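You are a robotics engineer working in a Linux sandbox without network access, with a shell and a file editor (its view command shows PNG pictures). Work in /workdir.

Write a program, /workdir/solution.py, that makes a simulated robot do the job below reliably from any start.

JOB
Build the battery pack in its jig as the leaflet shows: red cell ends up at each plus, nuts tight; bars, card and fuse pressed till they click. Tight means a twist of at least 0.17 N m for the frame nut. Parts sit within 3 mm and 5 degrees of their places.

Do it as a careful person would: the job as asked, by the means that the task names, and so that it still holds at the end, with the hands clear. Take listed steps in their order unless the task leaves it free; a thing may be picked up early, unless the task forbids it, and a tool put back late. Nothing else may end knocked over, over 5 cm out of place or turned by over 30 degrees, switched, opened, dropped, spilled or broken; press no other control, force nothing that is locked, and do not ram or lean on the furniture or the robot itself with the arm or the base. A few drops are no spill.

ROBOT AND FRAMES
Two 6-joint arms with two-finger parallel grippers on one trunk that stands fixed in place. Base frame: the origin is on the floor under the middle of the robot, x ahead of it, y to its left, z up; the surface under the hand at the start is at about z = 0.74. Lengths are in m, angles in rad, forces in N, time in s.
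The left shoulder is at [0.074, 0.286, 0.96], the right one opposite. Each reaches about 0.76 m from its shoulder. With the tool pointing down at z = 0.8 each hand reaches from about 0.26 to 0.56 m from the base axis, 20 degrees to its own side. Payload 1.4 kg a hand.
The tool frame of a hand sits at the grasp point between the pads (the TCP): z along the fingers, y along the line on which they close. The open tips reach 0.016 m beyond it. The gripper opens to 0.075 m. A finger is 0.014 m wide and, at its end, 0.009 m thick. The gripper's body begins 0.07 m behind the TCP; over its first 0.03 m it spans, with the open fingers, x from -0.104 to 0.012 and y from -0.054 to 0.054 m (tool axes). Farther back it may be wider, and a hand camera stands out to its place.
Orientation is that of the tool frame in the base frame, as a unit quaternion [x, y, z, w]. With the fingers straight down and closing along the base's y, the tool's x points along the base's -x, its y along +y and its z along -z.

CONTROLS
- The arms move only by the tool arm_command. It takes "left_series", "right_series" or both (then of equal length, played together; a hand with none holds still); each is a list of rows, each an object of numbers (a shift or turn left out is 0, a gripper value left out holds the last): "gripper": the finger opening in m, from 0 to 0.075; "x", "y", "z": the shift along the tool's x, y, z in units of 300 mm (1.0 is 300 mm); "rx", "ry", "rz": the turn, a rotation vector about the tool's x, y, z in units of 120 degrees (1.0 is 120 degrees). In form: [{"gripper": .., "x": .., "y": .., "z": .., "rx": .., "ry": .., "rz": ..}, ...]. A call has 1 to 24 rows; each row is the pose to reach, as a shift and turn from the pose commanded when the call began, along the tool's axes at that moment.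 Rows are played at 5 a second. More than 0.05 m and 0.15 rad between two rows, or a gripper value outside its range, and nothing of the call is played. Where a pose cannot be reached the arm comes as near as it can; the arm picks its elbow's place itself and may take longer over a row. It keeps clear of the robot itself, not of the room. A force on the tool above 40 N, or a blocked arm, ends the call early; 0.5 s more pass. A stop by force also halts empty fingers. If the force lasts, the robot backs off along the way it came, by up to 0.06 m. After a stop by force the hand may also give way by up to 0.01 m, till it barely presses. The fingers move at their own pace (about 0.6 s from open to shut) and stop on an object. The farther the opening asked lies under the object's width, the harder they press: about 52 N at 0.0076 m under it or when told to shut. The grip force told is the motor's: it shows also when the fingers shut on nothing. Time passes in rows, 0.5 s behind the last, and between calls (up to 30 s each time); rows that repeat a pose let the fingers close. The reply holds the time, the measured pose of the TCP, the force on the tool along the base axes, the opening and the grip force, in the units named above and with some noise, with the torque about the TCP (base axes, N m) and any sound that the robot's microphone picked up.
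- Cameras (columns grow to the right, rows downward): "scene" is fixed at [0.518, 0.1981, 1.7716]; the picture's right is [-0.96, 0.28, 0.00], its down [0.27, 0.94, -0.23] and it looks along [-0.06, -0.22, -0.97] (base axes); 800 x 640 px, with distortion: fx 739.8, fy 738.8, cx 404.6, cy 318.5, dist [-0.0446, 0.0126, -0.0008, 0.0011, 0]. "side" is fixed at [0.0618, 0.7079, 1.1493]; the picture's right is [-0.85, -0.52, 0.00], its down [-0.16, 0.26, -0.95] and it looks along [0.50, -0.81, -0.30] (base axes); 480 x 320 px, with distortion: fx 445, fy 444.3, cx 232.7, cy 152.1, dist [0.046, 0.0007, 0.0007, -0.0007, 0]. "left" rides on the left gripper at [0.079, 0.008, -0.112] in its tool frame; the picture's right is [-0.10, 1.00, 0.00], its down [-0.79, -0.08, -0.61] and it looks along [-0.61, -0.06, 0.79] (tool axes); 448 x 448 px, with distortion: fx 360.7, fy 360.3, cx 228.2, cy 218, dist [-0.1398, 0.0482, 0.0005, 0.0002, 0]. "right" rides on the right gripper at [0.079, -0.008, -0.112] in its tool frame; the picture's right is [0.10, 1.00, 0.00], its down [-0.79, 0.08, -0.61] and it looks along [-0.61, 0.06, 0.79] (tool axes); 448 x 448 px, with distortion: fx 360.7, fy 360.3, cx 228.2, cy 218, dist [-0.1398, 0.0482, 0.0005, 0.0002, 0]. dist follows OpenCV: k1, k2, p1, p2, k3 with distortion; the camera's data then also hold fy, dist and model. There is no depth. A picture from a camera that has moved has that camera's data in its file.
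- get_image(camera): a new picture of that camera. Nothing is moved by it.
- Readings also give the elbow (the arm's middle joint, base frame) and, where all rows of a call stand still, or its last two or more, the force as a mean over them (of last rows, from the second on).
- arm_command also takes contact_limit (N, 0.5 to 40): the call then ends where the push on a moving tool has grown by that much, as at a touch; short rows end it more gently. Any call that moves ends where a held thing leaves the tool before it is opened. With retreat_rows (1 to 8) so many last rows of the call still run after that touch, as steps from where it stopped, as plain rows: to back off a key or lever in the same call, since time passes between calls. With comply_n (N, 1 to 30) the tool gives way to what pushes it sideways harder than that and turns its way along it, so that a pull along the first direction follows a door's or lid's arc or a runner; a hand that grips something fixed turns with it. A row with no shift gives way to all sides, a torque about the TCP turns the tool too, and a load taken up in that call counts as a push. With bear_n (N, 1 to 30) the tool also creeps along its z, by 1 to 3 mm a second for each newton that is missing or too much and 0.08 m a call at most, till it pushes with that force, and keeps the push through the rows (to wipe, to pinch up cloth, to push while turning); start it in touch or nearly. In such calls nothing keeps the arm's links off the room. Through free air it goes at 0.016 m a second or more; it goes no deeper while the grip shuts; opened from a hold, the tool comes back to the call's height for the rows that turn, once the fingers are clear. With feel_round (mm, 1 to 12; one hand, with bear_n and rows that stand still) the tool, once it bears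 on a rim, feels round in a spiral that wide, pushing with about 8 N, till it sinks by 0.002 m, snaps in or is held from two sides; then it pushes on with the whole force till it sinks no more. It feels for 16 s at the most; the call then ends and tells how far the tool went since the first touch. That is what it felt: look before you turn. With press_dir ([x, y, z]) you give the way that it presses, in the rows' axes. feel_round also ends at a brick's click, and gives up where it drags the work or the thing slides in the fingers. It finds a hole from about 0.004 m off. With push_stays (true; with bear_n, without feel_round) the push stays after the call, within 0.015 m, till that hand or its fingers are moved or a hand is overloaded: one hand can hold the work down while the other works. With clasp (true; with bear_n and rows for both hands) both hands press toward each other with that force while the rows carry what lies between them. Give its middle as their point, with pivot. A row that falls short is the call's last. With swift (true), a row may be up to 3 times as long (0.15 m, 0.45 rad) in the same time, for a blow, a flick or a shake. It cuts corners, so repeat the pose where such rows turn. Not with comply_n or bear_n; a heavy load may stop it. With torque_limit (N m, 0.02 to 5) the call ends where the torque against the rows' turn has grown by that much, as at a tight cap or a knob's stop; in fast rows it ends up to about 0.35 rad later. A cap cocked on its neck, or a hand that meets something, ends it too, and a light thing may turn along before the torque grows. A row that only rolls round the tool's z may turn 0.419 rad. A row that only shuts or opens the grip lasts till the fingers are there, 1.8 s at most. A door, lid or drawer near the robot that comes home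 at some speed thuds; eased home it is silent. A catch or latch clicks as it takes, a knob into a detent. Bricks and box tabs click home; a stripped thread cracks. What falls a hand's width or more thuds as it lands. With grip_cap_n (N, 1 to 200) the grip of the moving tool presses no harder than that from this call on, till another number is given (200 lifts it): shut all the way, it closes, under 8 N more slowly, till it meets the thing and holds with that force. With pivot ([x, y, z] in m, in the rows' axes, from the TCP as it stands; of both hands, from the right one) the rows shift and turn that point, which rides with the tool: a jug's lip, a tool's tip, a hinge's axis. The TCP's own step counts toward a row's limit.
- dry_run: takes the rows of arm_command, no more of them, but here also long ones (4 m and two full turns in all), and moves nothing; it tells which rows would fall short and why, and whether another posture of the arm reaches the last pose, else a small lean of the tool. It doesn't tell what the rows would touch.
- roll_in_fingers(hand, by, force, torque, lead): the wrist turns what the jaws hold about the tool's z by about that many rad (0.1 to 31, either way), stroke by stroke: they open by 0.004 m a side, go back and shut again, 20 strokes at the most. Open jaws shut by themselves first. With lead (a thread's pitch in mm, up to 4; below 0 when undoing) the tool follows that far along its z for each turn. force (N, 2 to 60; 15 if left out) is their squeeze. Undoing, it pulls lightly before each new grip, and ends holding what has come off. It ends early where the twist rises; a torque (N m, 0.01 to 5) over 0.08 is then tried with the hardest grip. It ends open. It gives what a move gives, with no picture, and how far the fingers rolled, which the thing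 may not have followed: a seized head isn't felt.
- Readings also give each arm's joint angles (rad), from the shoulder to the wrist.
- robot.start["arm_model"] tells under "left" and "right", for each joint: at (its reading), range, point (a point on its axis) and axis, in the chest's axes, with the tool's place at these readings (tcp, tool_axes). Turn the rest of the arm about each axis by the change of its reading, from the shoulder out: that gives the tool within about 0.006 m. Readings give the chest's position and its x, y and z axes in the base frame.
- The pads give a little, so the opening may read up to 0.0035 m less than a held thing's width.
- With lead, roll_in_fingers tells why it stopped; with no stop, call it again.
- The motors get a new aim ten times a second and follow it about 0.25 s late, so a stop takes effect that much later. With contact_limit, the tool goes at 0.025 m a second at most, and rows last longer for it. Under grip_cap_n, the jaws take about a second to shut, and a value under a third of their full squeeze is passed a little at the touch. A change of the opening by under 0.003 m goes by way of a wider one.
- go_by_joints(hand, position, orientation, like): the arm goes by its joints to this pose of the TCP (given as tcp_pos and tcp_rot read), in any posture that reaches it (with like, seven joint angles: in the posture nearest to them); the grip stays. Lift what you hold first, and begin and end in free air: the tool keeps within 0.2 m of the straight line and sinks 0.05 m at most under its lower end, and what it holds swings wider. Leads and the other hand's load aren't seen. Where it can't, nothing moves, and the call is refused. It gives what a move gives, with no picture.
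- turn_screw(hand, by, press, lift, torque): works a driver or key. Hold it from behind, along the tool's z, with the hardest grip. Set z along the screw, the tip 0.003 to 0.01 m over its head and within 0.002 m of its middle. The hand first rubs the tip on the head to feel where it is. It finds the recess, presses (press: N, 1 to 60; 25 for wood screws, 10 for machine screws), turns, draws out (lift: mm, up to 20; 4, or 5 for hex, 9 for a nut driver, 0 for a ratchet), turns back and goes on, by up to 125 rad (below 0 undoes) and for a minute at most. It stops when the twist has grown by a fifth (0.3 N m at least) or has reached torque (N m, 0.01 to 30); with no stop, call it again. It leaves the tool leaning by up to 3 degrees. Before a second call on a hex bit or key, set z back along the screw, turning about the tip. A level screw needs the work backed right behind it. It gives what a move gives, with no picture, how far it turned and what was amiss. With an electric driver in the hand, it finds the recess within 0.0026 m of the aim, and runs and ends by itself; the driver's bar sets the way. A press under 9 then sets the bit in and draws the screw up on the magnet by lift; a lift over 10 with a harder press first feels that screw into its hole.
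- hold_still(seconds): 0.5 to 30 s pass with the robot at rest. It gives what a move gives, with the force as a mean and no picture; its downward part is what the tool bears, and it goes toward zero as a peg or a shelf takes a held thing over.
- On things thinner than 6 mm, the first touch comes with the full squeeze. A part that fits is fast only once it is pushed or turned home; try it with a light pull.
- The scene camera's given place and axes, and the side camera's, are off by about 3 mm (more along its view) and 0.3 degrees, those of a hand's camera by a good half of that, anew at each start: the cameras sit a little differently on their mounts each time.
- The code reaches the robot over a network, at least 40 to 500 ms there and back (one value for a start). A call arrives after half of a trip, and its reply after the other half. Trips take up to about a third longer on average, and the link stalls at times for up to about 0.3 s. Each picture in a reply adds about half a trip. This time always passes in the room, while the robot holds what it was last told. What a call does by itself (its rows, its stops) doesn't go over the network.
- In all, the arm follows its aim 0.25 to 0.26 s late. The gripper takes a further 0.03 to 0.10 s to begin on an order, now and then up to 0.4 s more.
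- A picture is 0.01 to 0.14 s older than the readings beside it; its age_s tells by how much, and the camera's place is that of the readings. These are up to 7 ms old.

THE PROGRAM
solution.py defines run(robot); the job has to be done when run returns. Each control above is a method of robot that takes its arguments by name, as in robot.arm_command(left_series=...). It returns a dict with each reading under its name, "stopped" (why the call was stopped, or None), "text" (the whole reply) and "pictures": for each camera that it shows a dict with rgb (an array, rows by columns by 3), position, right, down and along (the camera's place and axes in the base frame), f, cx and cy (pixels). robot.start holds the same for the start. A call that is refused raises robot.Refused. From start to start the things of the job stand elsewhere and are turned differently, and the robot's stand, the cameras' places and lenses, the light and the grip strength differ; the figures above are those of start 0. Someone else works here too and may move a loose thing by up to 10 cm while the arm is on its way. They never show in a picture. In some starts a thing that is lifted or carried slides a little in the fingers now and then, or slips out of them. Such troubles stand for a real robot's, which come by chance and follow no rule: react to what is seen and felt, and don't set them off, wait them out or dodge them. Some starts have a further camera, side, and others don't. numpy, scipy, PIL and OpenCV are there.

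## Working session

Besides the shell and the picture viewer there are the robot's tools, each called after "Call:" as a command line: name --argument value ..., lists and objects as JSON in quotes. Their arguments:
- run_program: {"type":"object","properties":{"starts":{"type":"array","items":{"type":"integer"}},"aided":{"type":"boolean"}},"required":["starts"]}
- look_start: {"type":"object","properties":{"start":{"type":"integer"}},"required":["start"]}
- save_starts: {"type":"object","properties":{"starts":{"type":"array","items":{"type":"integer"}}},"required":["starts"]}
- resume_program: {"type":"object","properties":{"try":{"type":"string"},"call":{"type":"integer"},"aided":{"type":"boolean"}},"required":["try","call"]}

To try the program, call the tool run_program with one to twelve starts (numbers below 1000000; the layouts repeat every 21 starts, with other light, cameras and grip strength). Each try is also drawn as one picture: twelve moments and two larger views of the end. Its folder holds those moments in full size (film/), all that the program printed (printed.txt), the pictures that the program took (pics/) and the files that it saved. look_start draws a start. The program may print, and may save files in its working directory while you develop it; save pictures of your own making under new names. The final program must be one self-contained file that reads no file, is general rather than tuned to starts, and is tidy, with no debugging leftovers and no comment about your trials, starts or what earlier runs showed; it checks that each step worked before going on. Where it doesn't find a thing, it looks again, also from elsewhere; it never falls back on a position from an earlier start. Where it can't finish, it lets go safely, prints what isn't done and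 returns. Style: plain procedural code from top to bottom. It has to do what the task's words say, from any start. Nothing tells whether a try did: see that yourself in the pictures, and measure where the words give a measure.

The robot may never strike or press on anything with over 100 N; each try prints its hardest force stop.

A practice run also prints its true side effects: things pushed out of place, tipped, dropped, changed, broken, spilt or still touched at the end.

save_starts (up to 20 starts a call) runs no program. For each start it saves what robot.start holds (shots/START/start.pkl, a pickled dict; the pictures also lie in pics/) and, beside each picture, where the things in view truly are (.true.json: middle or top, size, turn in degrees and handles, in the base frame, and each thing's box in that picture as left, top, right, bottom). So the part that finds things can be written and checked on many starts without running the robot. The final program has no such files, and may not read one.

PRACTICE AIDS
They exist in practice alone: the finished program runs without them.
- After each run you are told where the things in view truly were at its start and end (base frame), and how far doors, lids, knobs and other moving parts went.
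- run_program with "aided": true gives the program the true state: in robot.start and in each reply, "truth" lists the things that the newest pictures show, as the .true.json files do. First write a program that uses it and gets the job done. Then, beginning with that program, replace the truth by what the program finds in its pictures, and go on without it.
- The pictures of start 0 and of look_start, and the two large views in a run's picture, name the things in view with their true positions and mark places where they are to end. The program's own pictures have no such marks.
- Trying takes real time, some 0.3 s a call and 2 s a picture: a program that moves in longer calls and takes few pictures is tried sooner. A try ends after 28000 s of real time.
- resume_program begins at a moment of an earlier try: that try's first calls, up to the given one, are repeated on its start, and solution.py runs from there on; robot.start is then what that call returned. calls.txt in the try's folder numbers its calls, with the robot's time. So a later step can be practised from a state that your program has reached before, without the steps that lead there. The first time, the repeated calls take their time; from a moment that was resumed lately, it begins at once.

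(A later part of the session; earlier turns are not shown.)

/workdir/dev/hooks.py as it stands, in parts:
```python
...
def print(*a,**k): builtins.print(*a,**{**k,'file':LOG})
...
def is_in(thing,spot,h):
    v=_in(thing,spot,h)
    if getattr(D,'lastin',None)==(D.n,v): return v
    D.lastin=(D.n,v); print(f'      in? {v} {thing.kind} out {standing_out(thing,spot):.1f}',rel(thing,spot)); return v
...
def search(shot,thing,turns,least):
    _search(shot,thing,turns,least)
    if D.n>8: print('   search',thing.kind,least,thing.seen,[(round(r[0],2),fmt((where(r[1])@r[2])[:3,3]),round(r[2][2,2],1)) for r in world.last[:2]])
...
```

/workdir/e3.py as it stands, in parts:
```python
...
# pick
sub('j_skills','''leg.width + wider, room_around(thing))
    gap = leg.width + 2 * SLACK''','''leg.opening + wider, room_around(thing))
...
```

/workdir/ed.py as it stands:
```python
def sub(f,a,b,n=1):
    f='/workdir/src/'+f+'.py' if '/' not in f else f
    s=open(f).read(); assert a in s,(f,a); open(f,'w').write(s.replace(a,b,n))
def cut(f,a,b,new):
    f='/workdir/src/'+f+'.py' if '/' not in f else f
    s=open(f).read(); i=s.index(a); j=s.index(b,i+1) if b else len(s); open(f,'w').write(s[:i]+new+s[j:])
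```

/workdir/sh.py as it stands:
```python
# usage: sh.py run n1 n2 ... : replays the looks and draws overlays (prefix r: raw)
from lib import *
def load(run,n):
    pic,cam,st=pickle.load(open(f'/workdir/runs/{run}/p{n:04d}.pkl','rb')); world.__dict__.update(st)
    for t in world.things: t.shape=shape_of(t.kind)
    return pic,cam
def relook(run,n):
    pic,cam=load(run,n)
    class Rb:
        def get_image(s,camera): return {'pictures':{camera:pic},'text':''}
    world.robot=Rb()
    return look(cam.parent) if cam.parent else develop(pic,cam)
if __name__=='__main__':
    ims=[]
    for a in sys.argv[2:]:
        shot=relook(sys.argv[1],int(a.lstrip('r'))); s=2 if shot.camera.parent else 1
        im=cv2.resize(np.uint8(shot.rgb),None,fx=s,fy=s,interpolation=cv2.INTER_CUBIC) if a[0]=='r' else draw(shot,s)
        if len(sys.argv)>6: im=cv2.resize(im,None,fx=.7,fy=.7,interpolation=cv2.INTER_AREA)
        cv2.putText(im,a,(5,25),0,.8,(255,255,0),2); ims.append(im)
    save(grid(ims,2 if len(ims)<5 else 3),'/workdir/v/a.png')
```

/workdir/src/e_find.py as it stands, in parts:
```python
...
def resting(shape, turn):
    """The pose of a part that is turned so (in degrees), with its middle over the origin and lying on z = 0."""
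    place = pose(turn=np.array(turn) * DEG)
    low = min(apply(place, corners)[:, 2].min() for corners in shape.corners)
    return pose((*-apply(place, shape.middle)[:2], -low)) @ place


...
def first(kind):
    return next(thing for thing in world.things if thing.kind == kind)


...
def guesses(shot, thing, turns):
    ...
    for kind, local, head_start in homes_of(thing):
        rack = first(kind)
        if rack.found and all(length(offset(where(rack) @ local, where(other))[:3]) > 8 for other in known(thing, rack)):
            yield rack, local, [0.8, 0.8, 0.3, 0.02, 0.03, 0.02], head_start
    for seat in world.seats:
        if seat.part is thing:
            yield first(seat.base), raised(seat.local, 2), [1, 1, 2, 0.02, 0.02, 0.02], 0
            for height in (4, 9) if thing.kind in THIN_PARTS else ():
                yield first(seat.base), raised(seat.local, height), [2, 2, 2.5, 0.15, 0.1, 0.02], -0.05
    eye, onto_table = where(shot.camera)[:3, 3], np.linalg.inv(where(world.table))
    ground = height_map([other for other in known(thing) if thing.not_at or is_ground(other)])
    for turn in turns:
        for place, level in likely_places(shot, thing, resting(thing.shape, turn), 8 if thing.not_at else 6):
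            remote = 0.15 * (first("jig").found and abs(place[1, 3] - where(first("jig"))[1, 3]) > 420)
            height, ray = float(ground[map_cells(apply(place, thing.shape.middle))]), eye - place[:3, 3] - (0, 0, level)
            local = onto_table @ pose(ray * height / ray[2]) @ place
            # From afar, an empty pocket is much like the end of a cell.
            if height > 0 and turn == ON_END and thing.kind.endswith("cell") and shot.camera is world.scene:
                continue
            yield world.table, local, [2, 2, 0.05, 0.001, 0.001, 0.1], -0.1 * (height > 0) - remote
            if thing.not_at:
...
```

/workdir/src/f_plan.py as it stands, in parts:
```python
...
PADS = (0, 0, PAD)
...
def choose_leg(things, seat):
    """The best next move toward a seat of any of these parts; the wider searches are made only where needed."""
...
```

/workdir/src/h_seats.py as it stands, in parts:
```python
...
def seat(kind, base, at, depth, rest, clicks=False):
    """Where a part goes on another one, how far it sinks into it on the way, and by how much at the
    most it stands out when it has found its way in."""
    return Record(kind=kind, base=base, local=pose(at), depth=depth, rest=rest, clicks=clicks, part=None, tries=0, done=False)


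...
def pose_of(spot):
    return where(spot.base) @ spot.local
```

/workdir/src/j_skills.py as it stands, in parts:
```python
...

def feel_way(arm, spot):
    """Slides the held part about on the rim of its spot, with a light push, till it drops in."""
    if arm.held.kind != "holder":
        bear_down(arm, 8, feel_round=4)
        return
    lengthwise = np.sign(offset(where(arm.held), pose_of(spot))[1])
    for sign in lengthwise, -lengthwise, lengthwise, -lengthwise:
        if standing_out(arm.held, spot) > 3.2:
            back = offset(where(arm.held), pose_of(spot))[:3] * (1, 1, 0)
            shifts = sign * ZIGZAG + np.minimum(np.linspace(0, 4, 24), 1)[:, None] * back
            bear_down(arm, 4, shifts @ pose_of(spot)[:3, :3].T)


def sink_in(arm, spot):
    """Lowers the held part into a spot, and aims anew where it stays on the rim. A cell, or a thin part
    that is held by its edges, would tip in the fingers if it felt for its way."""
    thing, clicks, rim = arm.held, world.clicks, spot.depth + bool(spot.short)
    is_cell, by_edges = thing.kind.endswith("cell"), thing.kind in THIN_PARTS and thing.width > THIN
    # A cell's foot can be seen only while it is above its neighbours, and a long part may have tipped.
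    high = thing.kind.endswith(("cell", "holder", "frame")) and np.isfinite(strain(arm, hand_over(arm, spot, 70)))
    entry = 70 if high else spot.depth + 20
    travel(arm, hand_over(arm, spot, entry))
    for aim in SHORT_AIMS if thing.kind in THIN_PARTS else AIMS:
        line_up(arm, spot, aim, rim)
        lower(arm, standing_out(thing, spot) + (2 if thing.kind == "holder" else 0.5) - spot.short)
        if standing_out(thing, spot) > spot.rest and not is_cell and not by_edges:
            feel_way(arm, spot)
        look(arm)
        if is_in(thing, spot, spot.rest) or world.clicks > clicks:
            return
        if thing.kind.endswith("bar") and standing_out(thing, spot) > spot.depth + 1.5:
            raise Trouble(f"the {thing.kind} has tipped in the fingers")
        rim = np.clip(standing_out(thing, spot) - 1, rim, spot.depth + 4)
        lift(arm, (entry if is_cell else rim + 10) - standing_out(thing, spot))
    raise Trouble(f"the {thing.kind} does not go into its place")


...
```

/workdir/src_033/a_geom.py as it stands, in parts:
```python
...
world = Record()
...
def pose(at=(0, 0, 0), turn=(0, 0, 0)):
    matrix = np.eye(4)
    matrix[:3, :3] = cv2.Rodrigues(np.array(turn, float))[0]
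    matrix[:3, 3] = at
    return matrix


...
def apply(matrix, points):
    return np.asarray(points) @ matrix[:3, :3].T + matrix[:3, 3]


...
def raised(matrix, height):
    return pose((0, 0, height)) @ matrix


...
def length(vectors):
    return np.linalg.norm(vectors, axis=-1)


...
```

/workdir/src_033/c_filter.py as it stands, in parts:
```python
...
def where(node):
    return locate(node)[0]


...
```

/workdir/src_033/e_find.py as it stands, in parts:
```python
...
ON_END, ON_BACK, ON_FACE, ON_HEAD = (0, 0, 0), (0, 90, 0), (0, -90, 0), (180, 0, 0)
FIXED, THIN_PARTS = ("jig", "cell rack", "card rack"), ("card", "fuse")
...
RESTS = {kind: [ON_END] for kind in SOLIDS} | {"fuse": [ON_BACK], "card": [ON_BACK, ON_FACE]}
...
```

View /workdir/v/a.png

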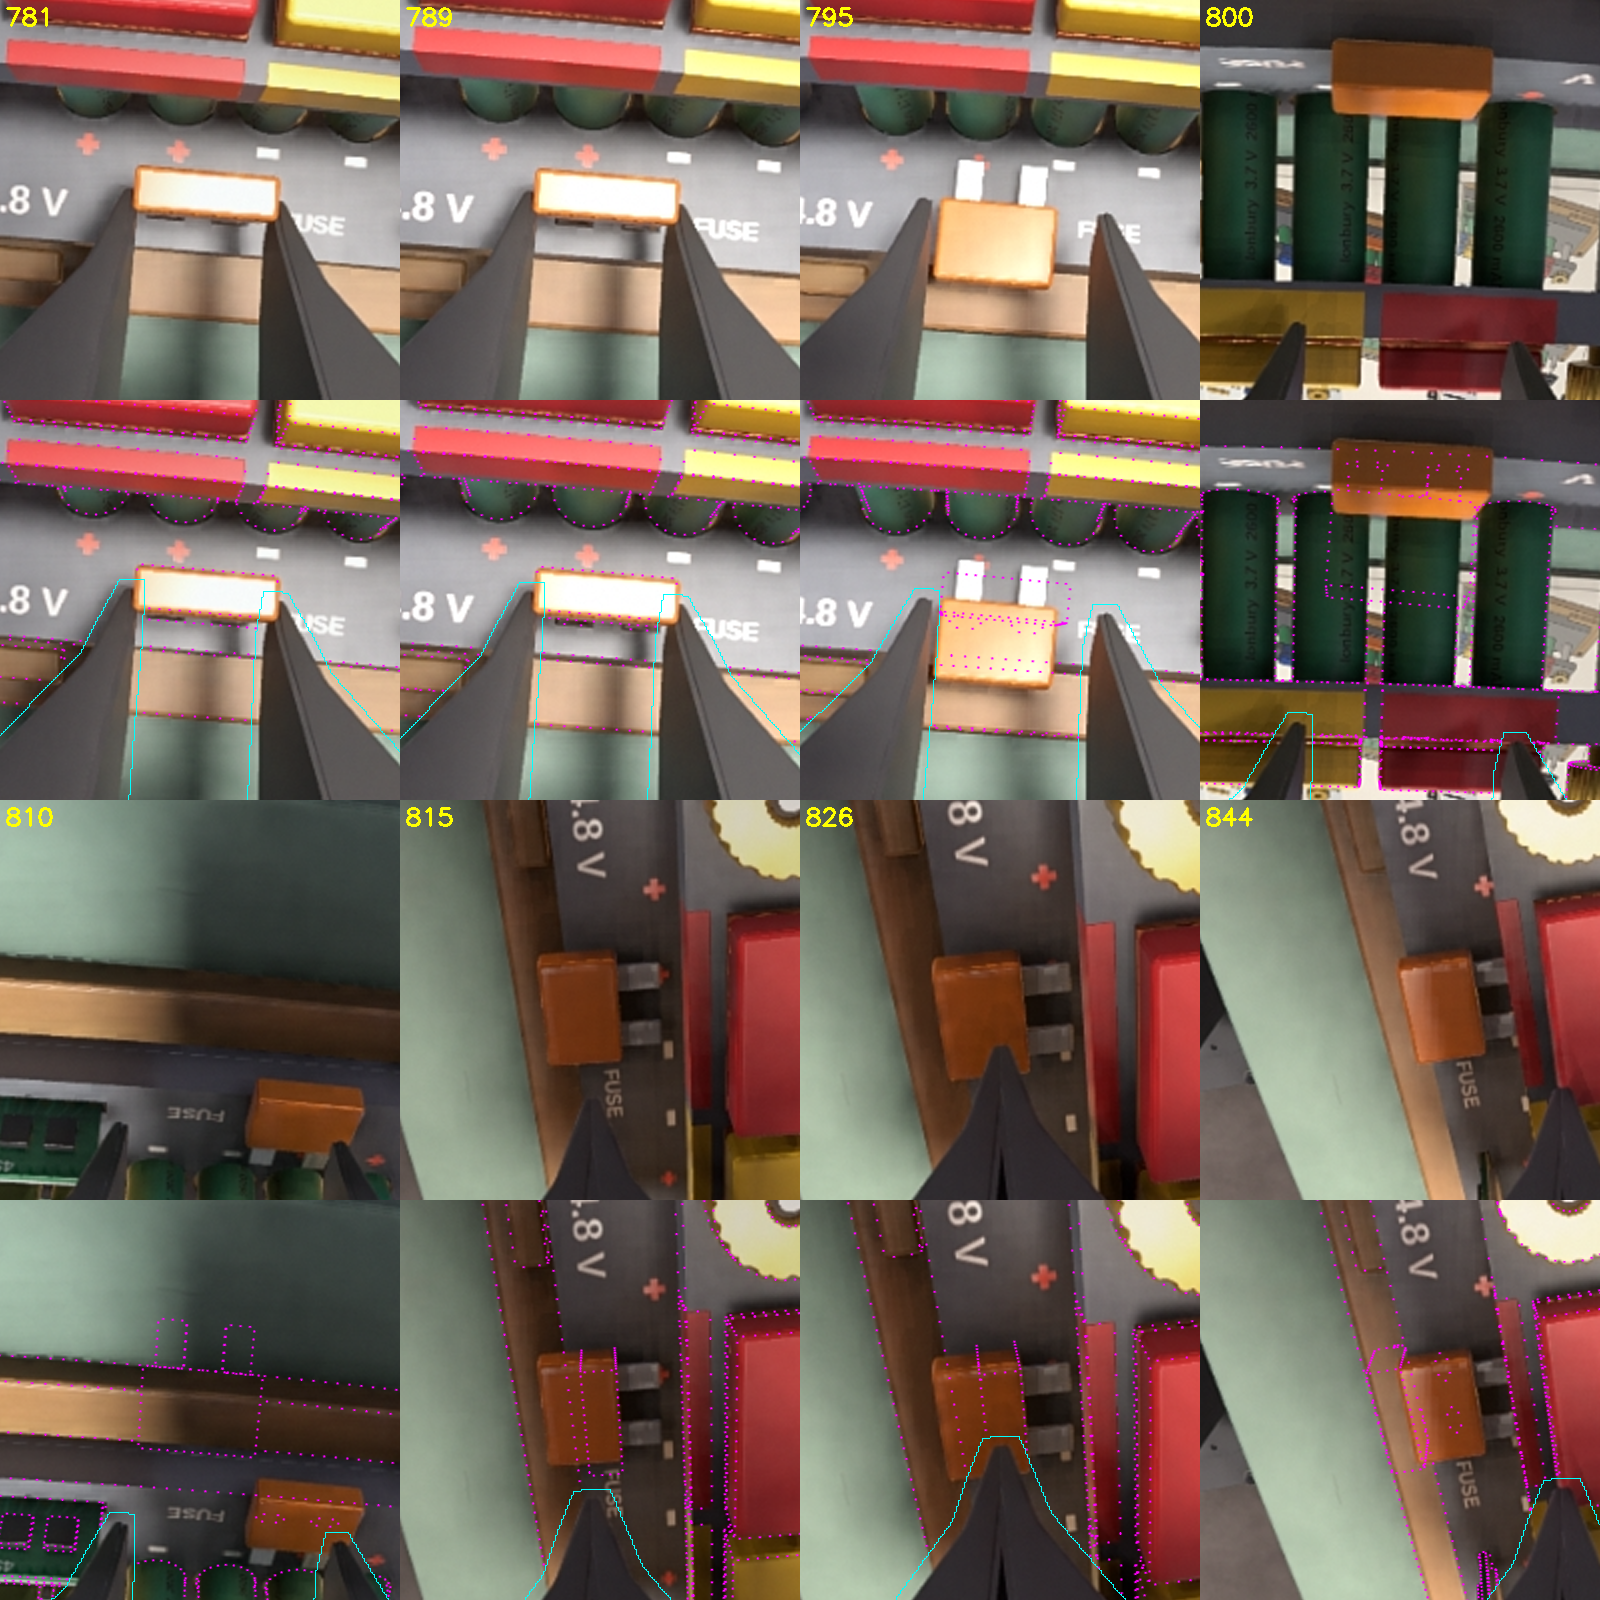

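```bash
cd /workdir && cat > e7.py <<'E'
from ed import *
sub('e_find','''                yield first(seat.base), raised(seat.local, height), [2, 2, 2.5, 0.15, 0.1, 0.02], -0.05
''','''                yield first(seat.base), raised(seat.local, height), [2, 2, 2.5, 0.15, 0.1, 0.02], -0.05
            for aside, turn in product((-8, 2), (ON_BACK, ON_FACE)) if thing.kind == "fuse" else ():
                fallen = raised(seat.local, seat.depth) @ pose((aside, 0, 0)) @ resting(thing.shape, turn)
                yield first(seat.base), fallen, [3, 4, 0.5, 0.02, 0.05, 0.15], 0
''')
sub('j_skills','''def feel_way(arm, spot):''','''def is_beside(arm, spot):
    """Tells if a thin part is held beside its slot. Along its line of sight the camera cannot tell well."""
    place, slot = where(arm.held), pose_of(spot)
    ray = (place - where(arm.camera))[:3, 3]
    return arm.held.kind in THIN_PARTS and abs((place - slot)[:3, 3] @ slot[:3, 0]) > 1.9 + 3 * abs(ray @ slot[:3, 0]) / length(ray)


def feel_way(arm, spot):''')
sub('j_skills','if is_in(thing, spot, spot.rest) or world.clicks > clicks:','if is_in(thing, spot, spot.rest) and not is_beside(arm, spot) or world.clicks > clicks:')
E
python e7.py; cat > y9.py <<'E'
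from sh import *
run='033_start310'
shot=relook(run,789); a=shot.camera.parent; s=world.seats[-1]; print(is_beside(a,s.spot))
for n in 795,800,810,815,844:
    shot=relook(run,n); t=first('fuse'); t.seen=None; t0=time.time(); search(shot,t,[],0.8)
    print(n,t.seen,[(round(float(r[0]),2),r[2][:3,3].round(),round(float(r[2][2,2]),1)) for r in world.last[:3]],round(time.time()-t0,1))
    if n==795:
        s=world.seats[-1]; p=choose_leg([t],s); print(p and (p.cost,p.arm.name,p.spot.base.kind,(where(t)@p.grip)[:3,2],apply(p.grip,PADS)))
for n in 804,836:
  for k in range(n-2,n+3):
    if os.path.exists(f'runs/{run}/p{k:04d}.pkl'):
        shot=relook(run,k)
        if shot.camera is world.scene:
            t=first('fuse'); t.seen=None; search(shot,t,RESTS['fuse'],1); print('scene',k,t.seen,[(round(float(r[0]),2),r[2][:3,3].round(),round(float(r[2][2,2]),1)) for r in world.last[:3]])
E
OMP_NUM_THREADS=1 python y9.py; grep -h "in? True \(fuse\|card\)" runs/03[23]_start*/log.txt | awk '{print $3,$5,$6}' | tr -d '[' | sort -k3,3n | awk '$3>1.5||$3<-1.5' | paste - - - - - -
```

```text
True
795 True [(1.29, array([-1., 50., 22.]), 0.0), (1.27, array([-11.,  50.,  22.]), 0.0), (0.8, array([-19.,  50.,  16.]), 1.0)] 0.4
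(np.float32(10.703117), 'right', 'holder', array([ 0.43, -0.01, -0.9 ]), array([-5.2,  0. , 26. ]))
800 True [(1.36, array([-1., 50., 22.]), 0.0), (1.35, array([-11.,  50.,  22.]), 0.0), (0.95, array([-42.,  50.,  22.]), 0.0)] 0.4
810 True [(1.4, array([-1., 50., 22.]), 0.0), (1.39, array([-11.,  50.,  22.]), 0.0), (1.11, array([-19.,  50.,   8.]), 1.0)] 0.4
815 True [(1.39, array([-11.,  50.,  22.]), 0.0), (1.37, array([-1., 50., 22.]), 0.0), (1.06, array([-19.,  50.,  10.]), 1.0)] 0.4
844 True [(1.22, array([-1., 50., 22.]), 0.0), (1.15, array([-11.,  50.,  22.]), 0.0), (1.06, array([-19.,  50.,   8.]), 1.0)] 0.5
scene 802 None [(0.82, array([309.,  48.,  16.]), 0.6), (0.72, array([347.,   7.,  34.]), 0.0), (0.69, array([332., -37.,  23.]), 0.0)]
scene 804 True [(1.05, array([346., 113.,  89.]), -0.6), (0.72, array([330., 187.,  23.]), 0.0), (0.68, array([332., -37.,  23.]), 0.0)]
scene 805 True [(1.15, array([348., 114.,  89.]), -0.6), (1.06, array([346., 113.,  89.]), -0.6), (0.76, array([329., 189.,  34.]), -0.6)]
scene 834 None [(0.73, array([309.,  11.,  16.]), 0.6), (0.7, array([332., -37.,  23.]), 0.0), (0.66, array([347.,   7.,  34.]), 0.0)]
scene 836 None [(1.0, array([348., 108.,  97.]), -0.5), (0.79, array([330., 187.,  23.]), 0.0), (0.72, array([347.,   7.,  34.]), 0.0)]
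fuse 7.0 -3.7	fuse 7.0 -3.7	fuse 6.6 -3.2	fuse 6.1 -2.1	fuse 7.7 -2.1	fuse 8.4 -1.9
fuse 4.1 -1.8	fuse 6.7 -1.6	fuse 6.6 1.6	fuse 6.7 1.7	fuse 6.6 2.0	fuse 6.9 2.1
fuse 8.8 2.2	fuse 9.0 3.0	card 0.9 3.2			
```

```bash
cd /workdir && ls && wc -l src/*.py && cat build.py && cat dev/hooks.py && cat dev/run1.py && cat dev/cfg.py
```

```text
ba0.py
ba1.py
ba2.py
bb0.py
bb1.py
bb2.py
build.py
c1.py
ch1.py
collect.py
cp.py
crop.py
crop2.py
cs.py
cs2.py
cs3.py
d1.py
d2.py
d3.py
d4.py
d5.py
d6.py
d7.py
d8.py
d9.py
dd.py
dev
e1.py
e10.py
e11.py
e12.py
e13.py
e2.py
e3.py
e4.py
e5.py
e6.py
e7.py
e8.py
e9.py
ed.py
ev.sh
ex.py
fit.py
g1.py
g2.py
g3.py
k1.py
k2.py
k3.py
k4.py
kin.py
lg.sh
lib.py
log.txt
mod.py
o1.txt
o2.txt
p1.py
p2.py
p3.py
p4.py
p5.py
p6.py
p7.py
p8.py
p9.py
pics
q.py
q2.py
q3.py
q4.py
q5.py
r1.py
r2.py
r3.py
r4.py
rk.py
runs
s1.py
s2.py
sc.py
sh.py
sh2.py
sh3.py
shots
solution.py
src
src_014
src_015
src_016
src_019
src_021
src_022
src_024
src_027
src_028
src_029
src_029b
src_030
src_031
src_032
src_033
st.py
start0
t1.py
t2.py
t3.py
t4.py
t5.py
t6.py
t7.py
t8.py
t9.py
u.py
u1.py
u2.py
u3.py
u4.py
u5.py
v
w1.py
x1.py
x2.py
x3.py
x4.py
y1.py
y2.py
y3.py
y4.py
y5.py
y6.py
y7.py
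y8.py
y9.py
z1.py
z2.py
z3.py
z4.py
    81 src/a_geom.py
   155 src/b_parts.py
   200 src/c_filter.py
    13 src/col.py
   280 src/d_vision.py
   335 src/e_find.py
   419 src/f_plan.py
   206 src/g_move.py
    29 src/h_seats.py
   150 src/i_look.py
   414 src/j_skills.py
  2282 total
import sys,glob,os
parts=['a_geom','col']+sorted(os.path.basename(p)[:-3] for p in glob.glob('/workdir/src/[b-y]_*.py'))
text=''.join(open(f'/workdir/src/{p}.py').read() for p in parts if os.path.exists(f'/workdir/src/{p}.py'))
for extra in sys.argv[1:]: text+='\n\n'+open(extra).read()
open('/workdir/solution.py','w').write(text.rstrip()+'\n')
print(len(text.splitlines()),'lines')
import pickle,os,time,traceback
from PIL import Image
np.set_printoptions(linewidth=200,suppress=True,precision=2)
D=Record(n=0,t=0,t0=time.time(),pics=0,cap=3300)
import builtins
LOG=open('log.txt','a',buffering=1)
def print(*a,**k): builtins.print(*a,**{**k,'file':LOG})
def say(*a): print(*a); builtins.print(*a)
def fmt(v): return '['+' '.join(f'{x:.1f}' for x in v)+']'
def six(v): return fmt(np.asarray(v)*[1,1,1,57.3,57.3,57.3])
class Spy:
    def __init__(s,r): s.r=r; s.start=r.start; s.Refused=r.Refused
    def __getattr__(s,name):
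        f=getattr(s.r,name)
        def g(**k):
            if time.time()-D.t0>D.cap: raise SystemError('real-time cap')
            r=f(**k); D.n+=1
            if 'time' in r:
                D.t=r['time']; h=k.get('hand') or ('left' if 'left_series' in k else 'right'); rows=k.get(h+'_series',[])
                std=('time','left','right','chest')
                extra=[l for l in r['text'].split('\n') if not l.startswith(std) or 'hand' in l[:12]]
                last=[rows[-1].get(c,0)*300 for c in 'xyz'] if rows else []
                a=[x for x in world.arms if x.name==h][0]
                print(f"  {D.n} t{D.t:.0f} {name[:4]} {h[0]} n{len(rows)} d{fmt(a.read[:3,:3]@last) if rows else ''} got{fmt(read_pose(r,h)[:3,3]-a.read[:3,3])} F{fmt(r[h+'_wrist_force'])}{' Mz%.2f G%.0f'%(r[h+'_moment'][2],r[h+'_grasp_force']) if 'torque_limit' in k or 'grip_cap_n' in k else ''} gap{r[h+'_finger_gap']*1000:.1f}",{a:b for a,b in k.items() if 'series' not in a} or '',r['stopped'] or '',*extra)
            elif name=='dry_run': print(' ',D.n,'dry',r['text'][:100])
            return r
        return g
def draw(shot,s=2):
    im=cv2.resize(np.uint8(shot.rgb),None,fx=s,fy=s,interpolation=cv2.INTER_CUBIC)
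    pl=placed(known())
    if pl:
        sg=in_sight(shot,where(shot.camera),pl,pl)
        for p in pixels_of(shot,sg.edges[:,:3]): cv2.circle(im,tuple(np.round(((p+.5)*s-.5)*16).astype(int)),9,(255,0,255),-1,cv2.LINE_AA,4)
    return im
def state():
    return {k:v for k,v in world.__dict__.items() if k not in('robot','last','faults')}
def slim():
    for t in world.things: t.__dict__.pop('grips',None); t.__dict__.pop('result',None)
def checkpoint(extra=None):
    slim(); pickle.dump((state(),D.n,extra),open(f'ck{D.n:04d}.pkl','wb')); print('CHECKPOINT',D.n,f'real {time.time()-D.t0:.0f}s')
_develop=develop
def develop(picture,camera):
    shapes=[t.__dict__.pop('shape') for t in world.things]; slim()
    pickle.dump((picture,camera,state()),open(f'p{D.n:04d}.pkl','wb'))
    for t,s in zip(world.things,shapes): t.shape=s
    return _develop(picture,camera)
_look=look
def look(arm):
    before=where(arm); loc=[t.local for t in world.things]
    shot=_look(arm); out=[]
    for t,l in zip(world.things,loc):
        if t.found and t.seen is not None:
            d=offset(l,t.local); big=length(d[:3])>.4 or t is arm.held
            if big or not t.seen: out.append(f"{t.kind}{'' if t.seen else '!!'} {t.result.support:.2f}/{t.result.colour:.2f}"+(six(d) if big else '') if t.result else t.kind+'!!none')
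    print(f'  {D.n} look {arm.name[0]} hand',six(offset(before,where(arm))),' '.join(out))
    return shot
_pick=pick
def pick(leg):
    pit=lambda M:round(np.arctan2(-M[2,0],-M[2,2])/DEG)
    if leg.spot: print(f"PICK w{leg.width:.0f} to {leg.spot.base.kind} lean {offset(leg.spot.local,leg.spot.held)[4]:.2f} {leg.thing.kind} {leg.arm.name} at{fmt(where(leg.thing)[:3,3])} cost {leg.cost:.1f} pitch {pit(where(leg.thing)@leg.grip)}/{pit(pose_of(leg.spot)@leg.grip)} pad{fmt(apply(leg.grip,(0,0,PAD)))}")
    return _pick(leg)
def restore(robot,path):
    st,D.n,extra=pickle.load(open(path,'rb')); world.__dict__.update(st); world.robot=robot
    for t in world.things: t.shape=shape_of(t.kind)
    for s,n in zip(world.seats,leaflet_steps()): s.__dict__.update({k:v for k,v in n.__dict__.items() if k not in ('part','done')})
    return extra
def rel(thing,spot):
    d=offset(pose_of(spot),where(thing)); R=where(spot.base)[:3,:3].T
    return fmt(R@(where(thing)[:3,3]-pose_of(spot)[:3,3]))+fmt(R@pose_of(spot)[:3,:3]@d[3:]*57.3)
_in=is_in
def is_in(thing,spot,h):
    v=_in(thing,spot,h)
    if getattr(D,'lastin',None)==(D.n,v): return v
    D.lastin=(D.n,v); print(f'      in? {v} {thing.kind} out {standing_out(thing,spot):.1f}',rel(thing,spot)); return v
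def traced(name):
    f=globals()[name]
    def g(arm,*a,**o):
        t=arm.held if getattr(D,'held',None) is arm.held else None
        b=t and rel(t,D.spot); f(arm,*a,**o)
        if t: print('      '+name,t.kind,b.split(']')[0]+'] ->',rel(t,D.spot))
    globals()[name]=g
traced('lower'); traced('bear_down')
_lu=line_up
def line_up(arm,spot,aim,rim): D.spot=spot; D.held=arm.held; print('    AIM',fmt(aim),round(rim,1)); return _lu(arm,spot,aim,rim)
_pd0=put_down
def put_down(arm,spot): D.spot=spot; D.held=arm.held; print('PUT',arm.held.kind,fmt(pose_of(spot)[:3,3])); return _pd0(arm,spot)
_pp=plan_press
def plan_press(thing,spot):
    w=_pp(thing,spot); M=where(thing)@w[1]; print('THUMB',thing.kind,w[0].name,'z',M[:3,2],'x',M[:3,0]); return w
_sd=slide_doubt
def slide_doubt(shot,thing):
    d=_sd(shot,thing)
    if d[0]>.5: print('      SLID',thing.kind,d[0])
    return d
_ch=clear_hands
def clear_hands(): print('CLEAR HANDS'); _ch()
_pd=plan_drag
def plan_drag(thing):
    w=_pd(thing)
    if w: M=where(thing)@w.tool; print('DRAG',w.pressed,thing.kind,w.arm.name,fmt(where(thing)[:3,3]),'shift',fmt(w.shift),'z',M[:3,2],'x',M[:3,0])
    return w
_lose=lose
def lose(thing): print('LOSE',thing.kind,fmt(where(thing)[:3,3])); _lose(thing)
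_search=search
def search(shot,thing,turns,least):
    _search(shot,thing,turns,least)
    if D.n>8: print('   search',thing.kind,least,thing.seen,[(round(r[0],2),fmt((where(r[1])@r[2])[:3,3]),round(r[2][2,2],1)) for r in world.last[:2]])
_nt=note_trouble
def note_trouble(trouble):
    if not isinstance(trouble,Trouble): print('EXCEPTION',''.join(traceback.format_exception(trouble)[-4:]))
    print('TROUBLE',end=' '); _nt(trouble)
_att=attempt
def attempt(step,*a):
    _att(step,*a)
    if step is advance and a[0].done:
        D.out.append(f"{a[0].kind[:4]} {D.t-D.last:.0f}"); D.last=D.t; print('SEAT',D.out[-1],f'real {time.time()-D.t0:.0f}')
D.out=[]; D.last=0
_pf=plan_fetch
def plan_fetch(thing,*a):
    w=_pf(thing,*a)
    if w and not a: print('FETCH',thing.kind,w.roll,w.skew)
    return w
_sink=sink_in
def sink_in(arm,spot):
    i=[s.done for s in world.seats].index(False)
    if i in D.drops:
        D.drops.remove(i); j=route(arm,hand_over(arm,spot,60)); n=np.random.default_rng(D.n).integers(3,len(j)*7//10); sweep(arm,j[:n+9])
        t=arm.held; print('DROP',t.kind,fmt(where(t)[:3,3])); set_fingers(arm,t.width+8); set_fingers(arm,0); check_hold(arm)
    _sink(arm,spot)
_run=run
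def run(robot):
    robot=Spy(robot); D.cap=CAP; D.drops=list(DROPS.get(int(os.getcwd().split('start')[-1]),[]))
    try: _run(robot); look_from_above()
    except SystemError: D.out.append('CAP')
    except Exception: traceback.print_exc(file=__import__('sys').stdout)
    say(', '.join(D.out),'| NOT DONE:',[s.kind for s in world.seats if not s.done],f'real {time.time()-D.t0:.0f}')
CAP=3600; DROPS={}; PROBES=[]
```

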